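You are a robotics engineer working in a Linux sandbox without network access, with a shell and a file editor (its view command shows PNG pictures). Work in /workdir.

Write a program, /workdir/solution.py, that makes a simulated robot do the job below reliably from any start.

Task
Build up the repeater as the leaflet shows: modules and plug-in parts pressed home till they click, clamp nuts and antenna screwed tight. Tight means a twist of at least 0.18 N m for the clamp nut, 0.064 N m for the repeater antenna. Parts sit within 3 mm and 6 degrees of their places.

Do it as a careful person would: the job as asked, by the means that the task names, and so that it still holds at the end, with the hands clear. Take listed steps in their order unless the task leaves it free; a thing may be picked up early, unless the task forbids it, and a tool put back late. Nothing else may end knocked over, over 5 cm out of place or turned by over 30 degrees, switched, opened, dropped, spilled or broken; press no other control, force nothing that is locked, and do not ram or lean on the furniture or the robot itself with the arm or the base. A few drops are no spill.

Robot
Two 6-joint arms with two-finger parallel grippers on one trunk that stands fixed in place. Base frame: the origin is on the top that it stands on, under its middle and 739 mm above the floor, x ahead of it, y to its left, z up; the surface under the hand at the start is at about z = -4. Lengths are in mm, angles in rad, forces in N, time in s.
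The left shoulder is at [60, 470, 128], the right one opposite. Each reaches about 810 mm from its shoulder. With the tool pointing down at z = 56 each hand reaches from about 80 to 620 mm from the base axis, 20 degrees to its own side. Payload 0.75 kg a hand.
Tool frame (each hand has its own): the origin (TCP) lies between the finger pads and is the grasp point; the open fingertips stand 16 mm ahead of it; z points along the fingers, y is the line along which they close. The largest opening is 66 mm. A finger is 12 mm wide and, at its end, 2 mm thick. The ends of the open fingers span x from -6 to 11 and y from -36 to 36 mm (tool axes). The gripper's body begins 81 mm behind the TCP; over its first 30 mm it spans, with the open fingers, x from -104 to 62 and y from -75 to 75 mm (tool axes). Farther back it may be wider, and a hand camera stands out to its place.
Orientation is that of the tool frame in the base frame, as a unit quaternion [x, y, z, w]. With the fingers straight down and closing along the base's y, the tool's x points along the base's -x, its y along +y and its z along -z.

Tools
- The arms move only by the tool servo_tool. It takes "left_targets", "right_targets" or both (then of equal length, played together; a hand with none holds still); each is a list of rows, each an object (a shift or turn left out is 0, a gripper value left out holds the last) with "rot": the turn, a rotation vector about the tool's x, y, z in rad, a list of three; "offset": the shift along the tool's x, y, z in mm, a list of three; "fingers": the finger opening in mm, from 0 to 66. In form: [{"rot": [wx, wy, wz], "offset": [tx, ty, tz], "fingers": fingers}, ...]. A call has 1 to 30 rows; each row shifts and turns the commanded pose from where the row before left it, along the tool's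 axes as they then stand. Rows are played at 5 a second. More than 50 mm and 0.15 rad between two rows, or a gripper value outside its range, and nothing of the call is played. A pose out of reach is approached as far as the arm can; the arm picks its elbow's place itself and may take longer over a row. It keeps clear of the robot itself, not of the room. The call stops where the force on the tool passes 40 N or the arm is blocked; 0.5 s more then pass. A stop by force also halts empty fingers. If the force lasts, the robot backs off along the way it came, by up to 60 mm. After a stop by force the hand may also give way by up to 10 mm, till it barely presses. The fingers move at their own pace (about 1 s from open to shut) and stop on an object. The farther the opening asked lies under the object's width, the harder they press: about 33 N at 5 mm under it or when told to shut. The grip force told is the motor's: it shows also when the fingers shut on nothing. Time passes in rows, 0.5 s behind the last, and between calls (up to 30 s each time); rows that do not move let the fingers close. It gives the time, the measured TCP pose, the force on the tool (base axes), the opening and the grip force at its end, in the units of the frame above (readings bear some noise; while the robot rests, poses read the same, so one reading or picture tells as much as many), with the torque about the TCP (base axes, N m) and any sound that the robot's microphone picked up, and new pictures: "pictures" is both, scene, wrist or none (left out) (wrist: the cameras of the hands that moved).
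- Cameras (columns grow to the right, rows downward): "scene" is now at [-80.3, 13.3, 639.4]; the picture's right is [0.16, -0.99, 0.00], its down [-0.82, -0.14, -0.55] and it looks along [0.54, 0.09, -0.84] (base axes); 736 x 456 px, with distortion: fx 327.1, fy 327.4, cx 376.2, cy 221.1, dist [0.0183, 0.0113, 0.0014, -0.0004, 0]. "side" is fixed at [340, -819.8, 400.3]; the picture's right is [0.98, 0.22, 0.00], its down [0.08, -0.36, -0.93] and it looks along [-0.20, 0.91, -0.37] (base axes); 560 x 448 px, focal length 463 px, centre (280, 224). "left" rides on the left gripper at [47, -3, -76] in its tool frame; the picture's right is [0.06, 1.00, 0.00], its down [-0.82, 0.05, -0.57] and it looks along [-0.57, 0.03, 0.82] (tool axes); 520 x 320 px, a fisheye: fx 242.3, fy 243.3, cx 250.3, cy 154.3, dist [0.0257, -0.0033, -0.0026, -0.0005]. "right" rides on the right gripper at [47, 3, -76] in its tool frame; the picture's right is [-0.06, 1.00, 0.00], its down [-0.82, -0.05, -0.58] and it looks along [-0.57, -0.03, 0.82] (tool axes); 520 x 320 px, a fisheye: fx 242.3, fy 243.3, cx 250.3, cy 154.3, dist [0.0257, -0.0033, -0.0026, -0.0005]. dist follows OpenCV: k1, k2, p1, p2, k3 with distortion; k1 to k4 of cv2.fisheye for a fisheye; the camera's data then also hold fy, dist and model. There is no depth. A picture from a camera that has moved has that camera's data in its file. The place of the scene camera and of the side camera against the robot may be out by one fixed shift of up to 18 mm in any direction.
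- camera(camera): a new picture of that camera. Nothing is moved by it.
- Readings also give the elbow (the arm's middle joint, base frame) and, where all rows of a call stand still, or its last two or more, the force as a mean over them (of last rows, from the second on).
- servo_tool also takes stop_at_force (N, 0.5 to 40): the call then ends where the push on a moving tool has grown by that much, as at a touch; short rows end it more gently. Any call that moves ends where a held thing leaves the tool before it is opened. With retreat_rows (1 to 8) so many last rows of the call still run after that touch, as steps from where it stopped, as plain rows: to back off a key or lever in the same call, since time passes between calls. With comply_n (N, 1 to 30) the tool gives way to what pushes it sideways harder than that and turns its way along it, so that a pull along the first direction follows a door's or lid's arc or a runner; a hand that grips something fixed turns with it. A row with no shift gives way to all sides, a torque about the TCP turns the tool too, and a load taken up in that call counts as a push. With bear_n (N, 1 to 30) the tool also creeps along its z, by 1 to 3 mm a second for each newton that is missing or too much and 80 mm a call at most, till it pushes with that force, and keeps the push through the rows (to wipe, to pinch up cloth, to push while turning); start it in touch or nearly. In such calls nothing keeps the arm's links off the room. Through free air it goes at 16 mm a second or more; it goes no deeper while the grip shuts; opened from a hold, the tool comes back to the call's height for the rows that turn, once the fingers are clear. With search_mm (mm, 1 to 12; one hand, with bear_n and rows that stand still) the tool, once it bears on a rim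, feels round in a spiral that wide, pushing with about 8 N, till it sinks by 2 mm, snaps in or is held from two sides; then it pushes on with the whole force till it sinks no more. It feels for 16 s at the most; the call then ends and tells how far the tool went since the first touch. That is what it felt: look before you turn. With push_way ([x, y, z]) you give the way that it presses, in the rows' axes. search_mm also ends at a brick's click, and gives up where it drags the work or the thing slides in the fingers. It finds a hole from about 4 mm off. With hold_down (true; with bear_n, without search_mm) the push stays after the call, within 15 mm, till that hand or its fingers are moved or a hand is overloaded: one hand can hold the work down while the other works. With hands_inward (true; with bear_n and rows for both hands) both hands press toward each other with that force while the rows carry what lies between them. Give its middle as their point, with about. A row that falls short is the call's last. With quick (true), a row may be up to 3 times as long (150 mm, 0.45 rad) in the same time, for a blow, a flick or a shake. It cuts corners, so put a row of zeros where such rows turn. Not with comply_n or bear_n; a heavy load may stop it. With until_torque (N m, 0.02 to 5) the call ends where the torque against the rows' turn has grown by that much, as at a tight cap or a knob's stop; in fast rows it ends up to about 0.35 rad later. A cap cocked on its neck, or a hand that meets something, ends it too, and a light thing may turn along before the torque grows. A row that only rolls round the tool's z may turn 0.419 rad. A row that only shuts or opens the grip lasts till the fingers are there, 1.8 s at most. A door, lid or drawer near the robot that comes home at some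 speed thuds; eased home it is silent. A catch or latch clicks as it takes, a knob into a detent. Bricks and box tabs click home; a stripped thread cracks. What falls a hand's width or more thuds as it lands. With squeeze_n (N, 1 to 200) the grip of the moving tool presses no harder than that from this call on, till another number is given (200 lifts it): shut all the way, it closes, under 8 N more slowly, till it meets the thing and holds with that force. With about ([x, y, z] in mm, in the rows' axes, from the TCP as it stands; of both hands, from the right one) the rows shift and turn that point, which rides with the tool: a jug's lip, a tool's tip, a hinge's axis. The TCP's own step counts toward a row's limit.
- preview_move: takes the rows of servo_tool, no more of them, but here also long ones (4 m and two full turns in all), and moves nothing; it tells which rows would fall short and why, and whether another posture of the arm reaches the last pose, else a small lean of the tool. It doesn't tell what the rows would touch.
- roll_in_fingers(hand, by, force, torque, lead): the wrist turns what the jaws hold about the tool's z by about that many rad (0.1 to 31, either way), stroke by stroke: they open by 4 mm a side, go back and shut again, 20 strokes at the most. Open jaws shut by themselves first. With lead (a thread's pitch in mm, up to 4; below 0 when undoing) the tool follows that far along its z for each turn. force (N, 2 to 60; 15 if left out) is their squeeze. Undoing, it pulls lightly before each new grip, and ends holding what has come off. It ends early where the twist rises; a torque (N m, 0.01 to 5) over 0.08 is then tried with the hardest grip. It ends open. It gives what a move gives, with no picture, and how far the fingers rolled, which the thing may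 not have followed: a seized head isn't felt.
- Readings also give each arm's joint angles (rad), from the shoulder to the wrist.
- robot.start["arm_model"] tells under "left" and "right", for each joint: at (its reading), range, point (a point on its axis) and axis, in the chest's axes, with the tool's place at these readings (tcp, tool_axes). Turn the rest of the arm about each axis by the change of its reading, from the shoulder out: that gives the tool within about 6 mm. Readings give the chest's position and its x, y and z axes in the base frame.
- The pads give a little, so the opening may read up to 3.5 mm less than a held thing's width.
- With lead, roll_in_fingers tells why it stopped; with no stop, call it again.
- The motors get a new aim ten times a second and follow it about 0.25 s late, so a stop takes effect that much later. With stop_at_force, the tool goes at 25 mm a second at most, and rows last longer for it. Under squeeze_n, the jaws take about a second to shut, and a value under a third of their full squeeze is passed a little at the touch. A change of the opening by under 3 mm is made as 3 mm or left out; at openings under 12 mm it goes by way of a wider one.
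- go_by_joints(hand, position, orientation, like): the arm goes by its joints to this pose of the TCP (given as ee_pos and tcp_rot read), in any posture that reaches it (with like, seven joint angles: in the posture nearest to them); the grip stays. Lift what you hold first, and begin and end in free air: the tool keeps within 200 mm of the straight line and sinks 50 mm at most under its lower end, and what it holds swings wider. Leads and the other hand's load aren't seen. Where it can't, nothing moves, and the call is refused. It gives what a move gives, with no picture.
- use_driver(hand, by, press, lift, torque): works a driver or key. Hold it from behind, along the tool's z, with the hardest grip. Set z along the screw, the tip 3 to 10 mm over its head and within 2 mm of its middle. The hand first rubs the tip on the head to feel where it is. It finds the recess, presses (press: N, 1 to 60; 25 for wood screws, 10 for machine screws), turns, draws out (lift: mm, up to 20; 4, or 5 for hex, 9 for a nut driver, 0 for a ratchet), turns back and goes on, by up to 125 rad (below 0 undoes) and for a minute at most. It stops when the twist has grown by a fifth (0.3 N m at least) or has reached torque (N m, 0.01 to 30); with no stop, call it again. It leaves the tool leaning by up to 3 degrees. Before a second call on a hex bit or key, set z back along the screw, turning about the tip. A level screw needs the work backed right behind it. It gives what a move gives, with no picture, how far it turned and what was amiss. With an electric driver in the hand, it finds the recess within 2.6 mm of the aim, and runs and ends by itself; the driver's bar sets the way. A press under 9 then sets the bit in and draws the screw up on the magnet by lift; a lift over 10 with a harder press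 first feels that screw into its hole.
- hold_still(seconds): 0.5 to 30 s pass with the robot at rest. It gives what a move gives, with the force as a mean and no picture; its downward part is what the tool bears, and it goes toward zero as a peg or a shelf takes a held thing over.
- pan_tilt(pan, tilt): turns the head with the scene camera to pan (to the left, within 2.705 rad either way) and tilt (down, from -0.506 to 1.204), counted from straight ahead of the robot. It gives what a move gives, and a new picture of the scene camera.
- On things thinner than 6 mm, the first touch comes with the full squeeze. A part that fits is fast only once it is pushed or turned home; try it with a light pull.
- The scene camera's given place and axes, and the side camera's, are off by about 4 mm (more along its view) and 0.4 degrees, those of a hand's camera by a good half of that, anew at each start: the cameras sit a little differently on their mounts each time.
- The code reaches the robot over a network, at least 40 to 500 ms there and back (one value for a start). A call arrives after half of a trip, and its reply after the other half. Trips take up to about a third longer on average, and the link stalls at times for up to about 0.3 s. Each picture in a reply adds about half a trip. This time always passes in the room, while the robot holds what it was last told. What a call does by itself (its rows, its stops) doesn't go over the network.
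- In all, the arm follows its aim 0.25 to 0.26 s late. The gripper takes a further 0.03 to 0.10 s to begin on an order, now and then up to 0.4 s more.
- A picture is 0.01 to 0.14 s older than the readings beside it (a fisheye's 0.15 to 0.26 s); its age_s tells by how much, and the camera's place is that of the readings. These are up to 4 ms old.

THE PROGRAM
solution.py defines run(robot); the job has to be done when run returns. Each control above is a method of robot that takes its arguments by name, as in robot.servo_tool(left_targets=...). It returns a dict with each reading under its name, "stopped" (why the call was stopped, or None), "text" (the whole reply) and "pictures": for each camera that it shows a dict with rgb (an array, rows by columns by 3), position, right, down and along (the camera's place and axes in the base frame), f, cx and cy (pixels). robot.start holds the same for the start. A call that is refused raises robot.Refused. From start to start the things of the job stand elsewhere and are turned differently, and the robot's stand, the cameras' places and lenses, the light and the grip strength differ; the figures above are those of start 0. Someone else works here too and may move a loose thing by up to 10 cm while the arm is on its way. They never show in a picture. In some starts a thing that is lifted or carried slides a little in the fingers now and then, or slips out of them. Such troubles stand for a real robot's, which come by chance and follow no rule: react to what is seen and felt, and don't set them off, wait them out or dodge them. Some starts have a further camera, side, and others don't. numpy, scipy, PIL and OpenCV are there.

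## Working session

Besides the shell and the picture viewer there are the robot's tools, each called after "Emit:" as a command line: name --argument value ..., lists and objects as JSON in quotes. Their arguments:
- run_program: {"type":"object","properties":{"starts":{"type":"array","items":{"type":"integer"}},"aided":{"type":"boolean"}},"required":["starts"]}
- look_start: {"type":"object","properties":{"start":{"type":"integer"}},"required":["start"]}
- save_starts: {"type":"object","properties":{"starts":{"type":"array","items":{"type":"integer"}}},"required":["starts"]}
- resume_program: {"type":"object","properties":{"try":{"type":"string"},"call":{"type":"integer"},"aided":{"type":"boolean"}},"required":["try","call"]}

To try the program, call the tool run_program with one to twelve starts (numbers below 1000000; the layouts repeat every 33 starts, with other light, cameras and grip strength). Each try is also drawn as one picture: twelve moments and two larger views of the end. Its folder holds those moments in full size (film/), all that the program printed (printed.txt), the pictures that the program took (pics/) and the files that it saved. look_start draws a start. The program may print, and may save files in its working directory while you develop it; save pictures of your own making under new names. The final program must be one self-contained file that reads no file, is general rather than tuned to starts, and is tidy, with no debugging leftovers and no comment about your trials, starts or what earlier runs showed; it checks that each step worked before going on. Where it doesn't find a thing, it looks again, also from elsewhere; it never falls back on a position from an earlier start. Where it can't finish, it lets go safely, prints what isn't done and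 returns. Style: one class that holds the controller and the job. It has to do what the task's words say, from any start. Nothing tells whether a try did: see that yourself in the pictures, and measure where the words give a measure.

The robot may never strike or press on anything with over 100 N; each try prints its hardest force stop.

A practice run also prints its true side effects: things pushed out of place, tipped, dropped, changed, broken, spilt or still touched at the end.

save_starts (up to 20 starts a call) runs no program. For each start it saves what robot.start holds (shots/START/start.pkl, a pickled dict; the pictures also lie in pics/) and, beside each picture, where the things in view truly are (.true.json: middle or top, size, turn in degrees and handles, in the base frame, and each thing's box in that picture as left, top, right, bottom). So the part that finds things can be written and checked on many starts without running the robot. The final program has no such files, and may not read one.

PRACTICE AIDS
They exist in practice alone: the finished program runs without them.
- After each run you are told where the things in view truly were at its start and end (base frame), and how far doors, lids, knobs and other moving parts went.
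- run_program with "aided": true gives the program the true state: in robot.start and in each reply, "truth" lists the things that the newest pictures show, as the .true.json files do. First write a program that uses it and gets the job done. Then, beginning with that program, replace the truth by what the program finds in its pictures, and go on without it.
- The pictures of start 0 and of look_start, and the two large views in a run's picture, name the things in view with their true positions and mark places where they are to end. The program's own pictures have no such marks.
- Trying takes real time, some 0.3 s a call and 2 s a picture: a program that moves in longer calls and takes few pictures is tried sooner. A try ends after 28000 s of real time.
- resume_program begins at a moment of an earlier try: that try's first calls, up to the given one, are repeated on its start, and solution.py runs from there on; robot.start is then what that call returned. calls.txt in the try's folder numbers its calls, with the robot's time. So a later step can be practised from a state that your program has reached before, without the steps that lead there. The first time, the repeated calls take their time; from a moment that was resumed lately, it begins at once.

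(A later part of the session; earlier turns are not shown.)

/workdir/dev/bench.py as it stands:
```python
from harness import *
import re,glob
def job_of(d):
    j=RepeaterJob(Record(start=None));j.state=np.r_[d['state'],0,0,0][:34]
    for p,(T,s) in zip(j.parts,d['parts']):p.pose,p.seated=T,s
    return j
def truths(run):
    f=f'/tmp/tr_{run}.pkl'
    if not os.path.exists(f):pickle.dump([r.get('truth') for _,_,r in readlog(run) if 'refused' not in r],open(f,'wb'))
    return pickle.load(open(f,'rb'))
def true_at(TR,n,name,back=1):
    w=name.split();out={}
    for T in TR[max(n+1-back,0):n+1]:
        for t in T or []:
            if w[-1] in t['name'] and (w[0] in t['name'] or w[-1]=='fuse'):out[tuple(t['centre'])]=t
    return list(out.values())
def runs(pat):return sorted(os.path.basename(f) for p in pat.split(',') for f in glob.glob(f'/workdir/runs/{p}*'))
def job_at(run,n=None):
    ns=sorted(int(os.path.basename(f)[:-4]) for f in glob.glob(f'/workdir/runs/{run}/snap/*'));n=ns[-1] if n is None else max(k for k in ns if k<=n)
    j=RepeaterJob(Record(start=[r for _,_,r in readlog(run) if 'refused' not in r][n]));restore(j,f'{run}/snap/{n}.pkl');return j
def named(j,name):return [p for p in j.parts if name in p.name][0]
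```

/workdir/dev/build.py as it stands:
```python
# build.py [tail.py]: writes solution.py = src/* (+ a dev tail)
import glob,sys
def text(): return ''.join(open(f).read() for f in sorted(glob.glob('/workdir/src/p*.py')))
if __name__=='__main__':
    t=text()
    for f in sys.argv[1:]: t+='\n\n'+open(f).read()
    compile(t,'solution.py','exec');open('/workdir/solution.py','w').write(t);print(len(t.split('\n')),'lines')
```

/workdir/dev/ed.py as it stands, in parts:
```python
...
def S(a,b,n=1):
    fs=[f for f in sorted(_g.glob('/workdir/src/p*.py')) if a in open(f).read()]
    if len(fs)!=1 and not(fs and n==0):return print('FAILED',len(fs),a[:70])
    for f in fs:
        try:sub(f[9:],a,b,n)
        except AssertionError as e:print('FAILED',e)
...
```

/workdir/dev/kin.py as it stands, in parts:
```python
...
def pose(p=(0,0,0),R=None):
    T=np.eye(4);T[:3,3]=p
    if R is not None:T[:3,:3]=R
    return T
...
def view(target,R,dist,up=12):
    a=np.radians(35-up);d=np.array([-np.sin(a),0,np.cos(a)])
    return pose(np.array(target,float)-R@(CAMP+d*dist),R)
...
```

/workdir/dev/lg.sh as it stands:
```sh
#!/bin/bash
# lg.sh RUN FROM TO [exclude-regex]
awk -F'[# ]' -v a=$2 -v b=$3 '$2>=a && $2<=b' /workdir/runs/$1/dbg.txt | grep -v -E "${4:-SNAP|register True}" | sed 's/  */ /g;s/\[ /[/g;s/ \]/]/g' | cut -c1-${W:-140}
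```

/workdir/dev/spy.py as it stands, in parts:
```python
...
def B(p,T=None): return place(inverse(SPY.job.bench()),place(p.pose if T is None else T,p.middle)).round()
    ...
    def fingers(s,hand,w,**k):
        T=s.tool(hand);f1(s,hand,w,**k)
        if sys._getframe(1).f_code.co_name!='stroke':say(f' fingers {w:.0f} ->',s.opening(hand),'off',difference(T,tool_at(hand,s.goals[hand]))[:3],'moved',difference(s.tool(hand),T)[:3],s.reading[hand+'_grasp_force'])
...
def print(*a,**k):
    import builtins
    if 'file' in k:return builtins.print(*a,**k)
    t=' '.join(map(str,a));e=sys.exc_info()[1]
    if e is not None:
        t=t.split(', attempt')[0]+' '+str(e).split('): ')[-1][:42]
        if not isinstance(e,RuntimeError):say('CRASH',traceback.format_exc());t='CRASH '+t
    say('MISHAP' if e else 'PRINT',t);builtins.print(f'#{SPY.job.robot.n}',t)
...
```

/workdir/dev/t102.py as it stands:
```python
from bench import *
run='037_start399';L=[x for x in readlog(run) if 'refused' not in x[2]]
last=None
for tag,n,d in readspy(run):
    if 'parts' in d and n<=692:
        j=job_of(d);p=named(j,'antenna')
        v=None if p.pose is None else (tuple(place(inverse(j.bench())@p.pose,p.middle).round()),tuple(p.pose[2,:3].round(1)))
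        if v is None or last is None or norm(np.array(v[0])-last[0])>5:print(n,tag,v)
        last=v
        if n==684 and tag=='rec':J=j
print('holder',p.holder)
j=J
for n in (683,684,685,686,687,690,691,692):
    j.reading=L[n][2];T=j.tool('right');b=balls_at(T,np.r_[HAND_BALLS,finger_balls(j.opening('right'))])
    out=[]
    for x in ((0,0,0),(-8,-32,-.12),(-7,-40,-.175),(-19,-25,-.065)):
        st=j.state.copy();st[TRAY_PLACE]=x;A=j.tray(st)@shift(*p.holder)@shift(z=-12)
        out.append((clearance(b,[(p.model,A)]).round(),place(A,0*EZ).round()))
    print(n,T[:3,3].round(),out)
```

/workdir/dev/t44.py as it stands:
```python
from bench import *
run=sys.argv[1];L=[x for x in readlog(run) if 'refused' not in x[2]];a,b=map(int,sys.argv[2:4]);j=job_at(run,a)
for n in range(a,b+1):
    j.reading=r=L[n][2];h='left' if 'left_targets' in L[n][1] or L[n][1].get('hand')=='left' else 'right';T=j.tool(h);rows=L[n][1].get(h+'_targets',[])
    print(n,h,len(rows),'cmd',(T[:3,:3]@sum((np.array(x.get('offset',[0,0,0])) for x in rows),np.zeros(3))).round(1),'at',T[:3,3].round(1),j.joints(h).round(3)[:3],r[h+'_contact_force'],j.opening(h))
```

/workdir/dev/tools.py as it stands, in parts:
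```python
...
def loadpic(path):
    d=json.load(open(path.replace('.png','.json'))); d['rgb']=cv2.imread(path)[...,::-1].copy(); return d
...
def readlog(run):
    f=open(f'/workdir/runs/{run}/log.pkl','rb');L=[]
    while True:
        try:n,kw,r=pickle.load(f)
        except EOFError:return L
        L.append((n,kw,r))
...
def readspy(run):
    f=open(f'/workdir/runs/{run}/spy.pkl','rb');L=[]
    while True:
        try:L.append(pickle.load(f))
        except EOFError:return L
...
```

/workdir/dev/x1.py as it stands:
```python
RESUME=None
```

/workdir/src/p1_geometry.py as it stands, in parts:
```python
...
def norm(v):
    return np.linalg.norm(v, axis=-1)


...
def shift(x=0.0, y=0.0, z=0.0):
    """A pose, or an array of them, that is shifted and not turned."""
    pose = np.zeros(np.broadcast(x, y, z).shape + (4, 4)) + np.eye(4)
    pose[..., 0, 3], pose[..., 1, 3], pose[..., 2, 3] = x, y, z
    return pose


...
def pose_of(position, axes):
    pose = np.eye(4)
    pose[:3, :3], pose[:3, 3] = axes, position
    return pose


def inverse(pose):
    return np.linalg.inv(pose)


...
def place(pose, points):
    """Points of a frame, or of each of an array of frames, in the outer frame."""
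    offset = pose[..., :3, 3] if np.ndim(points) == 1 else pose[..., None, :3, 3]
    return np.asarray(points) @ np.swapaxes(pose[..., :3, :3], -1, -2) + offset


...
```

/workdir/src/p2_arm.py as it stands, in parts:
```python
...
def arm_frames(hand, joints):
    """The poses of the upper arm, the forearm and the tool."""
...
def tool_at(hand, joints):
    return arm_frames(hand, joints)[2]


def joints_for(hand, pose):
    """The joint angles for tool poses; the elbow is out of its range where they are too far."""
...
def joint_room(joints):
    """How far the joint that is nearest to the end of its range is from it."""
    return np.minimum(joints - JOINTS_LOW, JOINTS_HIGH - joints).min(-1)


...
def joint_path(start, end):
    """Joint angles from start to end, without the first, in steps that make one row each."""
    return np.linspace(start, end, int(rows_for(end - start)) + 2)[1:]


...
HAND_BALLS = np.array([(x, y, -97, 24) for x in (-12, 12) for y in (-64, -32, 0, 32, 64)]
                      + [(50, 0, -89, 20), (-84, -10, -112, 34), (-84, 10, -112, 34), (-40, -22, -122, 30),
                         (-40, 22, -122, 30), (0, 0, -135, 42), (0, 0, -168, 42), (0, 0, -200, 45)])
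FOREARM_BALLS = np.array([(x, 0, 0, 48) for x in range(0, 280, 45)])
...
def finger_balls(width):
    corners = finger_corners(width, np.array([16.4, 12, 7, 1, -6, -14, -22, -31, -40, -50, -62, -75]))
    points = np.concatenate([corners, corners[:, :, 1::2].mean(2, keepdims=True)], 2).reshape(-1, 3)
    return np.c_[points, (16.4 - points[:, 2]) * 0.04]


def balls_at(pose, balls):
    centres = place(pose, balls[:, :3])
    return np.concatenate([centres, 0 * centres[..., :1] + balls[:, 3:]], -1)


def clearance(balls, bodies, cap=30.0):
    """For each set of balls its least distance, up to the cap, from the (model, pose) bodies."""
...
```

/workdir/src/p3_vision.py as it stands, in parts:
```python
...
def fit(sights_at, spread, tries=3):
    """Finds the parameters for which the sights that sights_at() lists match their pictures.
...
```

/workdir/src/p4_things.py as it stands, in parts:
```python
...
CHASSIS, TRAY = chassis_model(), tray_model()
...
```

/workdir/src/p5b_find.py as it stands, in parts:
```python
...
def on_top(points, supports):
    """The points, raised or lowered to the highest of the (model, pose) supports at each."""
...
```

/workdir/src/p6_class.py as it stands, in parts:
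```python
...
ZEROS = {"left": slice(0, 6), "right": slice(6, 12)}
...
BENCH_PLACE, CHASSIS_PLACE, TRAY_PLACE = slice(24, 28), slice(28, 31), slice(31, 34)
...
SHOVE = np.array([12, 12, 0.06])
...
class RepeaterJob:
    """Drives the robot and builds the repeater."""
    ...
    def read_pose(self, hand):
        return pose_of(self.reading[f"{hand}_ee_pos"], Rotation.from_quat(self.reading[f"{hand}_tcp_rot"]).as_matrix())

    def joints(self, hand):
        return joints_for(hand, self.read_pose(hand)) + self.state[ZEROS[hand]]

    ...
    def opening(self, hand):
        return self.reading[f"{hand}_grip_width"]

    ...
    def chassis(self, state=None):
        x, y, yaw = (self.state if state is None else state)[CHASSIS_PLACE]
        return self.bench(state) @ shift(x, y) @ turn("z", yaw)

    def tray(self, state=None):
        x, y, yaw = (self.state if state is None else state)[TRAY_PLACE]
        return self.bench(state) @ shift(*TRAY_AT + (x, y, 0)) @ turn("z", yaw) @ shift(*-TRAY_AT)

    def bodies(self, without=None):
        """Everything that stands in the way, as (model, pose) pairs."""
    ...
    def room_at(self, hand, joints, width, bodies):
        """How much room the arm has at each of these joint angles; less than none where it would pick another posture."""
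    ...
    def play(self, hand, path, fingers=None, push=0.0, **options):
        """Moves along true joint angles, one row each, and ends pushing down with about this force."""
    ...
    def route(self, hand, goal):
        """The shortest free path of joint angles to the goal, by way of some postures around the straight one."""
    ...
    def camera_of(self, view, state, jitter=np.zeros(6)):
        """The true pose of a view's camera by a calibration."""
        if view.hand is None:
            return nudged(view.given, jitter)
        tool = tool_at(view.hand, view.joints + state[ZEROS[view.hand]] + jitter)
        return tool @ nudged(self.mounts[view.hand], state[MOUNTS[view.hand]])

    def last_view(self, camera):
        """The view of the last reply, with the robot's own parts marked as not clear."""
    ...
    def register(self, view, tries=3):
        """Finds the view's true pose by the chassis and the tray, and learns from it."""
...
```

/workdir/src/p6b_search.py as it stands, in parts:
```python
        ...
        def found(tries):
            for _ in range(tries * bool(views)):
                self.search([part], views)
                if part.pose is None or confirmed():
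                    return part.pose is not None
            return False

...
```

```bash
cd /workdir/dev; cat >> t102.py <<'E'
j.reading=L[683][2];T=j.read_pose('right');A=j.tray()@shift(*p.holder)@shift(z=-12)
for row in L[684][1]['right_targets']:
    T=T@pose_of(row.get('offset',[0,0,0]),Rotation.from_rotvec(row.get('rot',[0,0,0])).as_matrix())
    q=joints_for('right',T)+j.state[ZEROS['right']];U=tool_at('right',q)
    print(U[:3,3].round(),clearance(balls_at(U,np.r_[HAND_BALLS,finger_balls(66)]),[(p.model,A)]).round(),j.room_at('right',q,66,j.bodies()).round())
TR=truths(run)
for n in range(655,716):
    t=[(x['name'][:4],x['centre'],x['yaw']) for x in TR[n] or [] if 'key' in x['name'] or 'knob' in x['name']]
    if t:print(n,t)
print(L[684][2]['text'][:600])
E
python t102.py | tail -50 | cut -c1-200
```

```text
684 [('plan', [285.0, -327.0, 29.0], -94.0), ('sque', [463.0, -384.0, 7.0], -60.0)]
685 [('plan', [273.0, -324.0, 29.0], -97.0), ('sque', [463.0, -384.0, 7.0], -60.0)]
686 [('plan', [273.0, -324.0, 29.0], -97.0), ('sque', [463.0, -384.0, 7.0], -60.0)]
687 [('plan', [275.0, -325.0, 29.0], -96.0), ('sque', [463.0, -384.0, 7.0], -60.0)]
688 [('plan', [276.0, -325.0, 29.0], -96.0), ('sque', [463.0, -384.0, 7.0], -60.0)]
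689 [('plan', [275.0, -324.0, 29.0], -96.0), ('sque', [463.0, -384.0, 7.0], -60.0)]
690 [('plan', [275.0, -324.0, 29.0], -96.0), ('sque', [463.0, -384.0, 7.0], -60.0)]
691 [('plan', [296.0, -321.0, 29.0], -91.0), ('sque', [463.0, -384.0, 7.0], -60.0)]
692 [('plan', [296.0, -321.0, 29.0], -91.0), ('sque', [463.0, -384.0, 7.0], -60.0)]
693 [('plan', [296.0, -321.0, 29.0], -91.0), ('sque', [463.0, -384.0, 7.0], -60.0)]
694 [('plan', [296.0, -321.0, 29.0], -91.0), ('sque', [463.0, -384.0, 7.0], -60.0)]
695 [('plan', [296.0, -321.0, 29.0], -91.0), ('sque', [465.0, -384.0, 7.0], -60.0)]
696 [('plan', [296.0, -321.0, 29.0], -91.0), ('sque', [464.0, -384.0, 47.0], -61.0)]
697 [('plan', [296.0, -321.0, 29.0], -91.0), ('sque', [451.0, -113.0, 146.0], -82.0)]
698 [('plan', [296.0, -321.0, 29.0], -91.0), ('sque', [393.0, 23.0, 122.0], -115.0)]
699 [('plan', [296.0, -321.0, 29.0], -91.0), ('sque', [393.0, 23.0, 106.0], -115.0)]
700 [('plan', [296.0, -321.0, 29.0], -91.0), ('sque', [392.0, 23.0, 92.0], -115.0)]
701 [('plan', [296.0, -321.0, 29.0], -91.0), ('sque', [393.0, 25.0, 80.0], -115.0)]
702 [('plan', [296.0, -321.0, 29.0], -91.0), ('sque', [393.0, 25.0, 80.0], -115.0)]
703 [('plan', [296.0, -321.0, 29.0], -91.0), ('sque', [393.0, 25.0, 80.0], -115.0)]
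704 [('plan', [296.0, -321.0, 29.0], -91.0), ('sque', [393.0, 25.0, 80.0], -115.0)]
705 [('plan', [296.0, -321.0, 29.0], -91.0), ('sque', [393.0, 25.0, 79.0], -115.0)]
706 [('plan', [296.0, -321.0, 29.0], -91.0), ('sque', [393.0, 25.0, 79.0], -115.0)]
707 [('plan', [296.0, -321.0, 29.0], -91.0), ('sque', [393.0, 25.0, 79.0], -115.0)]
708 [('plan', [296.0, -321.0, 29.0], -91.0), ('sque', [393.0, 25.0, 79.0], -115.0)]
709 [('plan', [296.0, -321.0, 29.0], -91.0), ('sque', [393.0, 25.0, 79.0], -115.0)]
710 [('plan', [296.0, -321.0, 29.0], -91.0), ('sque', [393.0, 25.0, 79.0], -115.0)]
711 [('plan', [296.0, -321.0, 29.0], -91.0), ('sque', [393.0, 25.0, 79.0], -115.0)]
712 [('plan', [296.0, -321.0, 29.0], -91.0), ('sque', [393.0, 25.0, 79.0], -115.0)]
713 [('plan', [296.0, -321.0, 29.0], -91.0), ('sque', [393.0, 25.0, 79.0], -115.0)]
714 [('plan', [296.0, -321.0, 29.0], -91.0), ('sque', [393.0, 25.0, 79.0], -115.0)]
715 [('plan', [296.0, -321.0, 29.0], -91.0), ('sque', [393.0, 25.0, 79.0], -115.0)]
time_s: 1880.0
left_ee_pos: [218.2, 462.5, 339.8]
left_tcp_rot: [0.029, 0.976, -0.012, 0.214]
left_contact_force: [3.6, -0.3, 3.8]
left_mean force: [2.25, -0.58, 4.2]
left_wrist_torque: [0.07, -0.25, 0.03]
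left_grip_width: 66.0
left_grasp_force: 0.2
left_joint angles: [0.005, -0.845, 0.0, 1.894, 0.033, 1.665, -0.042]
left_elbow: [-125.1, 471.0, 372.0]
right_ee_pos: [475.6, -367.2, 54.3]
right_tcp_rot: [-0.494, 0.845, -0.092, -0.182]
right_contact_force: [12.3, 5.1, -0.8]
right_mean force: [12.99, 3.51, -1.16]
right_wrist_torque: [0.1, -0.24, 0.03]
right_grip_width: 65.7
right_grasp_force: 0.2
```

```bash
cd /workdir/dev; python t102.py | sed -n 14,48p | cut -c1-120
```

```text
[399. -45. 155.] 30.0 30.0
[433. -67. 159.] 30.0 30.0
[466. -92. 166.] 30.0 30.0
[ 498. -120.  172.] 30.0 30.0
[ 527. -149.  180.] 30.0 30.0
[ 554. -181.  188.] 30.0 30.0
[ 578. -215.  196.] 30.0 30.0
[ 600. -251.  205.] 30.0 30.0
[ 619. -289.  215.] 30.0 30.0
[ 635. -328.  225.] 30.0 30.0
[ 635. -328.  225.] 30.0 30.0
[ 619. -327.  198.] 30.0 30.0
[ 603. -331.  174.] 30.0 30.0
[ 585. -335.  151.] 30.0 30.0
[ 566. -339.  129.] 30.0 30.0
[ 545. -345.  110.] 16.0 14.0
[ 523. -350.   92.] -4.0 -5.0
[ 500. -356.   76.] 5.0 6.0
[ 476. -363.   62.] 23.0 24.0
[ 476. -363.   62.] 23.0 24.0
[ 476. -363.   62.] 23.0 24.0
655 [('plan', [327.0, -344.0, 29.0], -87.0), ('sque', [463.0, -384.0, 7.0], -60.0)]
656 [('plan', [327.0, -344.0, 29.0], -87.0), ('sque', [463.0, -384.0, 7.0], -60.0)]
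657 [('plan', [327.0, -344.0, 29.0], -87.0), ('sque', [463.0, -384.0, 7.0], -60.0)]
658 [('plan', [327.0, -344.0, 29.0], -87.0), ('sque', [463.0, -384.0, 7.0], -60.0)]
659 [('plan', [327.0, -344.0, 29.0], -87.0), ('sque', [463.0, -384.0, 7.0], -60.0)]
660 [('plan', [327.0, -344.0, 29.0], -87.0), ('sque', [463.0, -384.0, 7.0], -60.0)]
661 [('plan', [327.0, -344.0, 29.0], -87.0), ('sque', [463.0, -384.0, 7.0], -60.0)]
662 [('plan', [327.0, -344.0, 29.0], -87.0), ('sque', [463.0, -384.0, 7.0], -60.0)]
663 [('plan', [326.0, -343.0, 29.0], -87.0), ('sque', [463.0, -384.0, 7.0], -60.0)]
664 [('plan', [326.0, -343.0, 29.0], -87.0), ('sque', [463.0, -384.0, 7.0], -60.0)]
665 [('plan', [326.0, -343.0, 29.0], -87.0), ('sque', [463.0, -384.0, 7.0], -60.0)]
666 [('plan', [326.0, -343.0, 29.0], -87.0), ('sque', [463.0, -384.0, 7.0], -60.0)]
667 [('plan', [326.0, -343.0, 29.0], -87.0), ('sque', [463.0, -384.0, 7.0], -60.0)]
668 [('plan', [326.0, -343.0, 29.0], -87.0), ('sque', [463.0, -384.0, 7.0], -60.0)]
```

```bash
cd /workdir; cp -r src src_bak_ctx15; grep -n "def finger_balls" -B22 -A14 src/*.py | cut -d- -f2- | cut -c1-170; grep -n "finger_balls\|self.route\|fingers=" src/*.py | cut -c1-190
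```

```text
74-    return np.linspace(start, end, int(rows_for(end - start)) + 2)[1:]
75-
76-
77-# Cross-sections of a finger: z, least x, greatest x, and its inner and outer face beyond the opening.
78-FINGER = np.array([(-75, -25, 24, 7, 21), (-50, -25, 28, 6.5, 21), (-40, -21.5, 23, 5.5, 20),
79-                   (-14, -12, 16.5, 3, 13), (16.4, -1.1, 8.6, 0, 2.3)])
80-HAND_CAMERA = np.array([47, 0, -76])
81-FINGER_TIP, PAD = np.array([3.75, 0, 16.4]), np.array([3.5, 0, 11])
82-# Balls (x, y, z, radius) that hold the gripper's body, its cameras and the forearm, with room to spare.
83-HAND_BALLS = np.array([(x, y, -97, 24) for x in (-12, 12) for y in (-64, -32, 0, 32, 64)]
84-                      + [(50, 0, -89, 20), (-84, -10, -112, 34), (-84, 10, -112, 34), (-40, -22, -122, 30),
85-                         (-40, 22, -122, 30), (0, 0, -135, 42), (0, 0, -168, 42), (0, 0, -200, 45)])
86-FOREARM_BALLS = np.array([(x, 0, 0, 48) for x in range(0, 280, 45)])
87-
88-
89-def finger_corners(width, levels):
90-    """The corners of both fingers' cross-sections, by finger, level and corner."""
91-    low, high, inner, outer = (np.interp(levels, FINGER[:, 0], FINGER[:, k]) for k in range(1, 5))
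92-    return np.array([[np.c_[x, side * (width / 2 + y), levels] for x in (low, high) for y in (inner, outer)]
93-                     for side in (-1, 1)]).swapaxes(1, 2)
94-
95-
src/p2_arm.py:96:def finger_balls(width):
97-    corners = finger_corners(width, np.array([16.4, 12, 7, 1, -6, -14, -22, -31, -40, -50, -62, -75]))
98-    points = np.concatenate([corners, corners[:, :, 1::2].mean(2, keepdims=True)], 2).reshape(-1, 3)
99-    return np.c_[points, (16.4 - points[:, 2]) * 0.04]
100-
101-
102-def balls_at(pose, balls):
103-    centres = place(pose, balls[:, :3])
104-    return np.concatenate([centres, 0 * centres[..., :1] + balls[:, 3:]], -1)
105-
106-
107-def clearance(balls, bodies, cap=30.0):
108-    """For each set of balls its least distance, up to the cap, from the (model, pose) bodies."""
109-    flat = balls.reshape(-1, 4)
110-    gaps = np.full(len(flat), cap)
src/p2_arm.py:96:def finger_balls(width):
src/p5_kit.py:20:            & (clearance(balls_at(poses, finger_balls(rows[0, 16] + 4)), body) > 1)
src/p5_kit.py:21:            & (clearance(balls_at(poses @ shift(z=-STANDOFF), finger_balls(0)), body) > 6))
src/p6_class.py:83:        return clearance(balls_at(tools, np.r_[HAND_BALLS, finger_balls(width)]), ARM_BASES, 40.0) - 10
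src/p6_class.py:88:        balls = [balls_at(tool, np.r_[HAND_BALLS, finger_balls(width)]), balls_at(fore, FOREARM_BALLS)]
src/p6_class.py:96:    def play(self, hand, path, fingers=None, push=0.0, **options):
src/p6_class.py:213:        self.play(hand, [*self.route(hand, goal), goal], **options)
src/p6_class.py:317:                self.play(hand, np.r_[joint_path(start, raised), joint_path(raised, PARKED)], fingers=OPEN)
src/p6_class.py:319:            self.travel(self.busy, PARKED, fingers=OPEN)
src/p6_class.py:348:        self.travel(hand, joints, fingers=OPEN, pictures="wrist")
src/p7_plan.py:21:                    balls = np.vstack([finger_balls(opening)]
src/p7_plan.py:22:                                      + [finger_balls(opening)[::3] - (0, 0, back, 0) for back in (20, STANDOFF)])
src/p8_handle.py:23:        self.travel(hand, joints_for(hand, pose), fingers=opening, pictures="wrist")
src/p8_handle.py:39:        self.glide(hand, goal @ shift(z=-STANDOFF + 8), 3, fingers=min(move.width + PICK_GAPE, OPEN))
src/p8_handle.py:173:        room = clearance(balls_at(tool, np.r_[HAND_BALLS, finger_balls(self.opening(hand))]), self.bodies())
src/p8_handle.py:274:        self.travel(touch.hand, joints_for(touch.hand, shift(z=30) @ touch.pose), fingers=0)
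src/p8_handle.py:315:        self.travel(hand, joints_for(hand, above), fingers=part.size[0] + PICK_GAPE, pictures="wrist")
```

```bash
cd /workdir/dev; cat ed.py; cat > e1.py <<'E'
from ed import *
S('''    def route(self, hand, goal):
        """The shortest free path of joint angles to the goal, by way of some postures around the straight one."""
        if joint_room(goal) < -0.1:
            raise RuntimeError("out of reach")
        ends, bodies, width = np.array([self.joints(hand), goal]), self.bodies(), self.opening(hand)
        tools = tool_at(hand, ends)
        ends = joints_for(hand, tools)
        rooms = self.room_at(hand, ends, width, bodies)

        def free(start, end):
            dense = np.linspace(start, end, 2 * len(joint_path(start, end)) + 1)
            away = norm(tool_at(hand, dense)[:, None, :3, 3] - tools[:, :3, 3])
            return (self.room_at(hand, dense, width, bodies) >= np.minimum((rooms - 1.5 + 0.15 * away).min(1), 15)).all()
''','''    def route(self, hand, goal, widths):
        """The shortest path of joint angles to the goal that is free at each of these openings of the fingers."""
        if joint_room(goal) < -0.1:
            raise RuntimeError("out of reach")
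        tools, bodies = tool_at(hand, np.array([self.joints(hand), goal])), self.bodies()
        ends = joints_for(hand, tools)
        rooms = {width: self.room_at(hand, ends, width, bodies) for width in np.rint(widths)}

        def free(start, end):
            dense = np.linspace(start, end, 2 * len(joint_path(start, end)) + 1)
            away = norm(tool_at(hand, dense)[:, None, :3, 3] - tools[:, :3, 3])
            return all((self.room_at(hand, dense, width, bodies) >= np.minimum((room - 1.5 + 0.15 * away).min(1), 15)).all()
                       for width, room in rooms.items())
''')
S('''near[self.room_at(hand, near, width, bodies) > 8]]''','''near[self.room_at(hand, near, max(widths), bodies) > 8]]''')
S('''        self.play(hand, [*self.route(hand, goal), goal], **options)
''','''        widths = self.opening(hand), options.get("fingers", self.opening(hand))
        self.play(hand, [*self.route(hand, goal, widths), goal], **options)
''')
E
python e1.py; grep -n "route" spy.py x1.py; cat > audit.py <<'E'
# audit.py RUNS : least room along commanded travels
from bench import *
import time
for run in runs(sys.argv[1]):
    L=[x for x in readlog(run) if 'refused' not in x[2]];S_=[(n,d) for tag,n,d in readspy(run) if 'parts' in d and 'state' in d and tag in('rec','approach','grip','check_seat')]
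    for _,d in S_:d.pop('view',None)
    cnt=bad=0;t=0
    for n in range(22,len(L)):
        a=L[n][1];h='left' if 'left_targets' in a else 'right';rows=a.get(h+'_targets',[])
        if len(rows)<6 or not any('offset' in r for r in rows):continue
        ds=[d for k,d in S_ if k<n]
        if not ds:continue
        d=ds[-1];j=job_of(d);p=named(j,d['name']);j.reading=L[n-1][2];w0=j.opening(h);T=j.read_pose(h);Q=[]
        for row in rows:
            for f in (.5,1):
                U=T@pose_of(f*np.array(row.get('offset',[0,0,0])),Rotation.from_rotvec(f*np.array(row.get('rot',[0,0,0]))).as_matrix());Q.append(U)
            T=U
        Q=np.array(Q);q=joints_for(h,Q)+j.state[ZEROS[h]];away=np.minimum(norm(Q[:,:3,3]-Q[0,:3,3]),norm(Q[:,:3,3]-Q[-1,:3,3]))
        w=L[n][2][h+'_grip_width'];B=j.bodies(p);_,fore,tool=arm_frames(h,q)
        balls=np.concatenate([balls_at(tool,np.r_[HAND_BALLS,finger_balls(w)]),balls_at(fore,FOREARM_BALLS)],-2)
        room=clearance(balls,B);room[away<25]=30
        if room.min()<4:
            k=room.argmin();who=np.argmin([clearance(balls[k],[b]) for b in B]);nm=[x.name for x in j.parts if x.model is B[who][0]] or who
            print(run,n,p.name,f'{w0:.0f}>{w:.0f}',f'room {room.min():.0f} away {away[k]:.0f} row {k//2}/{len(rows)}',nm)
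        if len(sys.argv)>2 and abs(w-w0)>3:
            cnt+=1;j.reading=L[n][2];goal=j.joints(h);j.reading=L[n-1][2];t0=time.time()
            try:j.route(h,goal,(w0,w))
            except RuntimeError as e:
                bad+=1
                try:j.route(h,goal,(w0,));print(run,n,'NEW',e)
                except RuntimeError:pass
            t+=time.time()-t0
    if cnt:print(run,cnt,bad,round(t/cnt,2))
E
cd ..; python dev/build.py dev/spy.py dev/x1.py; cd dev; time python audit.py 037 r
```

```text
def sub(f,a,b,n=1):
    f='/workdir/'+f if '/' in f else __import__('glob').glob(f'/workdir/src/{f}_*.py')[0]
    t=open(f).read();assert t.count(a)>=1,('missing',a[:60]);assert n==0 or t.count(a)==n,(t.count(a),a[:60]);open(f,'w').write(t.replace(a,b))
def swap(f,name,new):
    """replace def name (function or method) by new text"""
    import re
    f='/workdir/'+f if '/' in f else __import__('glob').glob(f'/workdir/src/{f}_*.py')[0]
    L=open(f).read().split('\n');i=[k for k,l in enumerate(L) if re.match(rf'(    )?def {name}\(',l)];assert len(i)==1,(name,i);i=i[0]
    ind=len(L[i])-len(L[i].lstrip());k=i+1
    while k<len(L) and (not L[k].strip() or len(L[k])-len(L[k].lstrip())>ind):k+=1
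    while not L[k-1].strip():k-=1
    new=new.strip('\n').split('\n') if new.strip() else []
    if not new:
        while k<len(L)-1 and not L[k].strip():k+=1
    open(f,'w').write('\n'.join(L[:i]+new+L[k:]))
import glob as _g
def S(a,b,n=1):
    fs=[f for f in sorted(_g.glob('/workdir/src/p*.py')) if a in open(f).read()]
    if len(fs)!=1 and not(fs and n==0):return print('FAILED',len(fs),a[:70])
    for f in fs:
        try:sub(f[9:],a,b,n)
        except AssertionError as e:print('FAILED',e)
def W(name,new):
    fs=[f for f in _g.glob('/workdir/src/p*.py') if f'def {name}(' in open(f).read()]
    if len(fs)!=1:return print('FAILED',name)
    swap(fs[0][9:],name,new)
2334 lines
Still running in the background as job /tmp/bash_jobs.1000/3e3be80be8e1 (pid 26548).
```

```bash
cat /tmp/bash_jobs.1000/3e3be80be8e1/stdout | tail -n +25 | head -80; ps aux | grep audit | head -3; free -m
```

```text
    if len(fs)!=1:return print('FAILED',name)
    swap(fs[0][9:],name,new)
2334 lines
root        32  0.0  0.0      0     0 ?        S    Jan03   0:00 [kauditd]
agent    26976  0.0  0.0   4320  2664 ?        S    16:24   0:00 grep audit
               total        used        free      shared  buff/cache   available
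Mem:            3984         606        3109          13         564        3378
Swap:              0           0           0
```

```bash
cd /workdir/dev; cat > e2.py <<'E'
from ed import *
S('''        for own, sights in ((CHASSIS_PLACE, np.arange(len(modules) + 2) != 1), (TRAY_PLACE, [1])):
            if view.hand and result.found[sights].sum() < 0.5 * result.sought[sights].sum() - 5:
                shoved = fit(sights_at, np.c_[root, np.eye(len(root))[:, own] * SHOVE], tries)
''','''        for own, reach in ((CHASSIS_PLACE, SHOVE), (TRAY_PLACE, SHOVE), (TRAY_PLACE, 2 * SHOVE)):
            sights = (np.arange(len(modules) + 2) == 1) == (own is TRAY_PLACE)
            if view.hand and result.found[sights].sum() < 0.5 * result.sought[sights].sum() - 5:
                shoved = fit(sights_at, np.c_[root, np.eye(len(root))[:, own] * reach], tries)
''')
S('''            self.state, self.doubt = self.state + result.x[:size], result.cov[:size, :size]
            view.pose = self.camera_of(view, self.state, result.x[size:])
            for part in self.parts:
                part.pose = self.chassis() @ part.seat if part.seated else part.pose
''','''            tray, self.state, self.doubt = self.tray(), self.state + result.x[:size], result.cov[:size, :size]
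            view.pose = self.camera_of(view, self.state, result.x[size:])
            for part in self.parts:
                if part.seated:
                    part.pose = self.chassis() @ part.seat
                elif part.pose is not None and np.isfinite(on_top(place(part.pose, part.middle[None]), [(TRAY, tray)])).all():
                    part.pose = self.tray() @ inverse(tray) @ part.pose
''')
E
python e2.py; grep -n "def fat" -A8 *.py | head -14; grep -n "def restore" -A10 *.py | head -14; head -12 harness.py; cat /tmp/bash_jobs.1000/3e3be80be8e1/stdout | tail -n +28 | head -80
```

```text
tools.py:58:def fat(d):
tools.py-59-    v=Record(**{'leniency':.5 if d.get('lenient') else .3,**d})
tools.py-60-    if v.rgb.ndim<3:v.rgb=cv2.imdecode(v.rgb,1);v.clear=cv2.imdecode(v.clear,0)>0
tools.py-61-    v.clear=v.clear.copy();v.rgb=v.rgb.astype(np.float32);v.slopes={};return balanced(v) if vars(v).pop('soft',1) is None else v
tools.py-62-def readspy(run):
tools.py-63-    f=open(f'/workdir/runs/{run}/spy.pkl','rb');L=[]
tools.py-64-    while True:
tools.py-65-        try:L.append(pickle.load(f))
tools.py-66-        except EOFError:return L
tools.py:67:def restore(j,path):
tools.py-68-    d=pickle.load(open('/workdir/runs/'+path,'rb'))
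tools.py-69-    for p,q,h in zip(j.parts,d.pop('parts'),d.pop('held')):
tools.py-70-        vars(p).update(q)
tools.py-71-        if h:j.held=p
tools.py-72-    vars(j).update(d)
tools.py-73-    if len(j.state)<34:j.state=np.r_[j.state,0,0,0];j.doubt=np.pad(j.doubt,(0,3))+np.diag(np.r_[np.zeros(31),1e-2,1e-2,1e-6])
import os,sys
os.environ.setdefault('OPENBLAS_NUM_THREADS','1');sys.path.insert(0,'/workdir/dev')
import build
_f=f'/tmp/built_{os.getpid()%7}.py';open(_f,'w').write(build.text())
exec(compile(build.text(),_f,'exec'))
exec(compile(open('/workdir/dev/tools.py').read(),'/workdir/dev/tools.py','exec'))
```

```bash
cd /workdir/dev; cat > t103.py <<'E'
from bench import *
import time
run='037_start399';L=[x for x in readlog(run) if 'refused' not in x[2]]
j=job_at(run,684)
for n,k in ((684,745),(685,746),(691,753)):
    j.reading=L[n][2];j.reading['pictures']={'right':loadpic(f'/workdir/runs/{run}/pics/{k}_right.png')}
    v=j.last_view('right');t=time.time();print(n,j.register(v),(j.state[TRAY_PLACE]*[1,1,57]).round(1),named(j,'antenna').pose[:3,3].round(),named(j,'key').pose[:3,3].round(),round(time.time()-t,1))
E
python t103.py;  cat /tmp/bash_jobs.1000/3e3be80be8e1/stdout | tail -n +28 | head -80
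```

```text
684 False [ 0.2 -0.8  0.2] [ 483. -334.    4.] [ 328. -341.   17.] 0.4
685 False [ 0.2 -0.8  0.2] [ 483. -334.    4.] [ 328. -341.   17.] 0.3
691 False [ 0.2 -0.8  0.2] [ 483. -334.    4.] [ 328. -341.   17.] 0.2
```

```bash
cd /workdir/dev; cat > t103.py <<'E'
from bench import *
import time,harness
run='037_start399';L=[x for x in readlog(run) if 'refused' not in x[2]]
j=job_at(run,684)
f0=harness.fit
def f1(*a):
    r=f0(*a);print('   ',r.found.round(),r.sought.round(),round(r.strain,1),(r.x[31:34]*[1,1,57]).round());return r
harness.fit=f1
for n,k in ((684,745),(685,746),(691,753),(692,754)):
    j.reading=L[n][2];j.reading['pictures']={'right':loadpic(f'/workdir/runs/{run}/pics/{k}_right.png')}
    v=j.last_view('right');t=time.time();print(n,j.register(v),(j.state[TRAY_PLACE]*[1,1,57]).round(1),named(j,'antenna').pose[:3,3].round(),named(j,'key').pose[:3,3].round(),round(time.time()-t,1))
E
python t103.py;  cat /tmp/bash_jobs.1000/3e3be80be8e1/stdout | tail -n +28 | head -80; ps aux | grep "audit.py" | head -2
```

```text
    [0. 1. 0. 0. 0. 0.] [ 0. 53.  0.  0.  0.  0.] 0.1 [ 0. -0. -0.]
    [ 0. 18.  0.  0.  0.  0.] [ 0. 50.  0.  0.  0.  0.] 3.0 [ -7. -24.  -7.]
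    [ 0. 18.  0.  0.  0.  0.] [ 0. 50.  0.  0.  0.  0.] 1.5 [ -7. -24.  -7.]
684 False [ 0.2 -0.8  0.2] [ 483. -334.    4.] [ 328. -341.   17.] 0.3
    [ 0.  6.  0.  1.  0. 18.] [ 0. 49.  1.  2.  3. 18.] 1.0 [ 0. -0. -0.]
    [ 0. 24.  0.  1.  0. 18.] [ 0. 57.  1.  2.  3. 18.] 3.3 [ -2. -11. -10.]
685 False [ 0.2 -0.8  0.2] [ 483. -334.    4.] [ 328. -341.   17.] 0.3
    [0. 1. 0. 0. 0. 0.] [ 0. 51.  0.  0.  0.  0.] 0.1 [-0. -0. -0.]
    [ 0. 30.  0.  0.  0.  0.] [ 0. 42.  0.  0.  0.  0.] 2.8 [-19. -24.  -4.]
691 False [ 0.2 -0.8  0.2] [ 483. -334.    4.] [ 328. -341.   17.] 0.1
    [ 0.  3.  0.  0.  2. 28.] [ 0. 60.  0.  1.  5. 30.] 1.6 [-0.  0.  0.]
    [ 1. 47.  0.  0.  1. 29.] [ 2. 50.  0.  1.  5. 30.] 3.0 [-19. -24.  -4.]
692 True [-18.7 -24.9  -3.6] [ 452. -322.    4.] [ 296. -319.   17.] 0.3
agent    27126  0.0  0.0   4324  2676 ?        S    16:32   0:00 grep audit.py
```

```bash
cd /workdir/dev; kill -INT 26556; sleep 3; cat /tmp/bash_jobs.1000/3e3be80be8e1/stdout | tail -n +28 | cut -c10-110 | head -90; tail -12 /tmp/bash_jobs.1000/3e3be80be8e1/stderr | cut -c1-160
```

```text
398 42 1 0.07
399 397 orange link 16>66 room -0 away 91 row 4/18 ['transmitter module']
399 684 pink crystal 0>66 room -5 away 57 row 16/21 ['antenna']
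399 37 0 0.03
401 412 black link 48>66 room 1 away 36 row 18/24 ['clamp bar']
401 42 0 0.03
407 496 rear fuse 0>66 room 0 away 116 row 8/19 ['orange link']
407 35 0 0.03
409 33 0 0.03
410 36 0 0.02
411 543 purple crystal 5>5 room 3 away 26 row 9/16 4
411 37 0 0.02
413 37 0 0.02
419 187 clamp bar 20>66 room 3 away 67 row 13/19 ['control module']
419 631 brown crystal 66>66 room 3 away 40 row 15/21 4
419 36 0 0.02
420 60 power module 0>66 room -1 away 31 row 1/7 4
    rest = np.r_[unit(end - start), front, back, radius, length / count, PAINT_NAMES.index(paint), 1]
           ~~~~~^^^^^^^^^^^^^^^^^^^^^^^^^^^^^^^^^^^^^^^^^^^^^^^^^^^^^^^^^^^^^^^^^^^^^^^^^^^^^^^^^^^^^
    item_ndim = np.ndim(item)
    def _ndim_dispatcher(a):
    
KeyboardInterrupt

real	35m57.337s
user	35m32.:00s
sys	0m6.390s
```

```bash
cd /workdir/dev; python - <<'E'
t=open('bench.py').read()
t+='''_J=[]
def quick_job(d):
    if not _J:_J.append(RepeaterJob(Record(start=None)))
    j=_J[0];j.state=np.r_[d['state'],0,0,0][:34];j.held=None
    for p,(T,s) in zip(j.parts,d['parts']):p.pose,p.seated=T,s
    return j
'''
open('bench.py','w').write(t)
t=open('audit.py').read().replace('job_of(d)','quick_job(d)')
t=t.replace("        room=clearance(balls,B);room[away<25]=30\n","""        room=clearance(balls,B)
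        if abs(w-w0)>3 and room[0]<4:
            who=np.argmin([clearance(balls[0],[b]) for b in B]);print(run,n,p.name,f'{w0:.0f}>{w:.0f}','START',room[:12:2].round(),[x.name for x in j.parts if x.model is B[who][0]] or who)
        room[away<25]=30
""")
open('audit.py','w').write(t)
E
(timeout 500 python -u audit.py 036 > /tmp/a36.txt &) ; timeout 500 python -u audit.py 037 > /tmp/a37.txt; sleep 5; cat /tmp/a36.txt /tmp/a37.txt | cut -c10-130
```

```text
369 413 orange link 48>66 START [ 3. 20. 24. 23. 24. 23.] 6
373 385 orange link 5>66 START [ -6.  -8.  -7.  -8. -10. -10.] ['power module']
373 385 orange link 5>66 room -6 away 25 row 8/18 ['left clamp nut']
379 431 white link 48>66 START [ 3.  7.  9. 10. 12. 14.] 6
379 570 teal crystal 24>66 room 1 away 27 row 10/14 ['right clamp nut']
383 610 purple crystal 0>66 room 1 away 28 row 9/14 ['clamp bar']
383 619 brown crystal 19>19 room 3 away 28 row 14/17 ['black link']
389 114 receiver module 0>66 room 3 away 105 row 4/15 4
389 683 pink crystal 0>66 room 1 away 77 row 5/15 ['transmitter module']
392 440 white link 48>66 START [ 2. 15. 28. 30. 30. 30.] 6
393 82 receiver module 0>66 room 1 away 70 row 4/26 4
395 713 plan key 66>66 room 3 away 56 row 13/20 ['antenna']
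399 397 orange link 16>66 room -0 away 91 row 4/18 ['transmitter module']
399 684 pink crystal 0>66 room -5 away 57 row 16/21 ['antenna']
401 412 black link 48>66 room 1 away 36 row 18/24 ['clamp bar']
407 496 rear fuse 0>66 room 0 away 116 row 8/19 ['orange link']
411 543 purple crystal 5>5 room 3 away 26 row 9/16 4
419 187 clamp bar 20>66 room 3 away 67 row 13/19 ['control module']
419 631 brown crystal 66>66 room 3 away 40 row 15/21 4
420 60 power module 0>66 room -1 away 31 row 1/7 4
```

```bash
cd /workdir; W=150 dev/lg.sh 036_start373 372 390; cd dev; python t44.py 036_start373 381 386
```

```text
#372 914 check_seat 0.88/44 [-0.2 -0.3 1.1 -0.7 -0.1 -69.3]
#372 914 DONE right clamp nut
#372 914 BEGIN orange link
#373 917 inspect orange link right 0.88 True [53. 108. 6.] [0. -1. -0.] [0.88]
#373 917 NOPLAN orange link
#373 917 CALL plan_drag
#373 917 way left [1.1 120. 0.] [-0.3 0. -1.]
#378 938 approach 0.85/99 [103.8 161.7 -65.1 -25.4 113.6 -112.7]
#379 940 drag [-2. 0.9 -4.] [-13.8 15.6 0.1]
#380 941 drag [-0.2 -0.5 1.] [3.5 -3.3 2.7]
#381 943 drag [-0.2 -1. 1.3] [1.2 -2.8 7.7]
#383 951 drag [-5. -6.7 1.1] [9.6 -10.1 4.2]
#384 952 drag [0.5 2.8 0.1] [0.4 -0.3 -7.]
#385 957 inspect orange link left 0.85 True [-61. 105. 6.] [0. -1. 0.] [0.85]
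#385 957 PLAN orange link left w44 c8.6 g0.6 -15>-15 [-240. 60. 6.]
#386 962 approach 0.83/92 [-10.4 157.4 -65.5 -26.4 113.2 -112.9]
#389 968 fingers 0 -> 42.9 off [0.5 0.2 -0.3] moved [-1.1 -0.6 -0.1] 31.2
#390 970 grip 0.78/113 [0. -0.1 1.1 -0.9 -0.1 0.]
381 left 5 cmd [-0.9  1.3 -8.9] at [477.9 -14.4  23. ] [-0.81  1.02  0.63] [1.2, -2.8, 7.7] 4.6
382 left 17 cmd [ 6.1 66.6  8.2] at [474.1  44.3  22.9] [-0.74  0.79  1.07] [10.2, -12.6, 3.6] 4.6
383 left 16 cmd [ 1.9 54.4 -2.6] at [474.3  99.9  22.7] [-0.65  0.66  1.32] [9.5, -8.7, 4.1] 4.6
384 left 4 cmd [ 5.5 -2.1 47.1] at [479.7 109.3  51.8] [-0.63  0.61  1.29] [0.4, -0.3, -7.0] 4.6
385 left 18 cmd [-16.2  14.5  42.9] at [453.7 115.7  98.3] [-0.8   0.4   1.52] [9.6, -10.0, -1.9] 65.9
386 left 21 cmd [  3.    9.4 -63.1] at [486.3 113.1  61. ] [-0.61  0.95  0.61] [-18.8, 12.3, -2.9] 65.9
```

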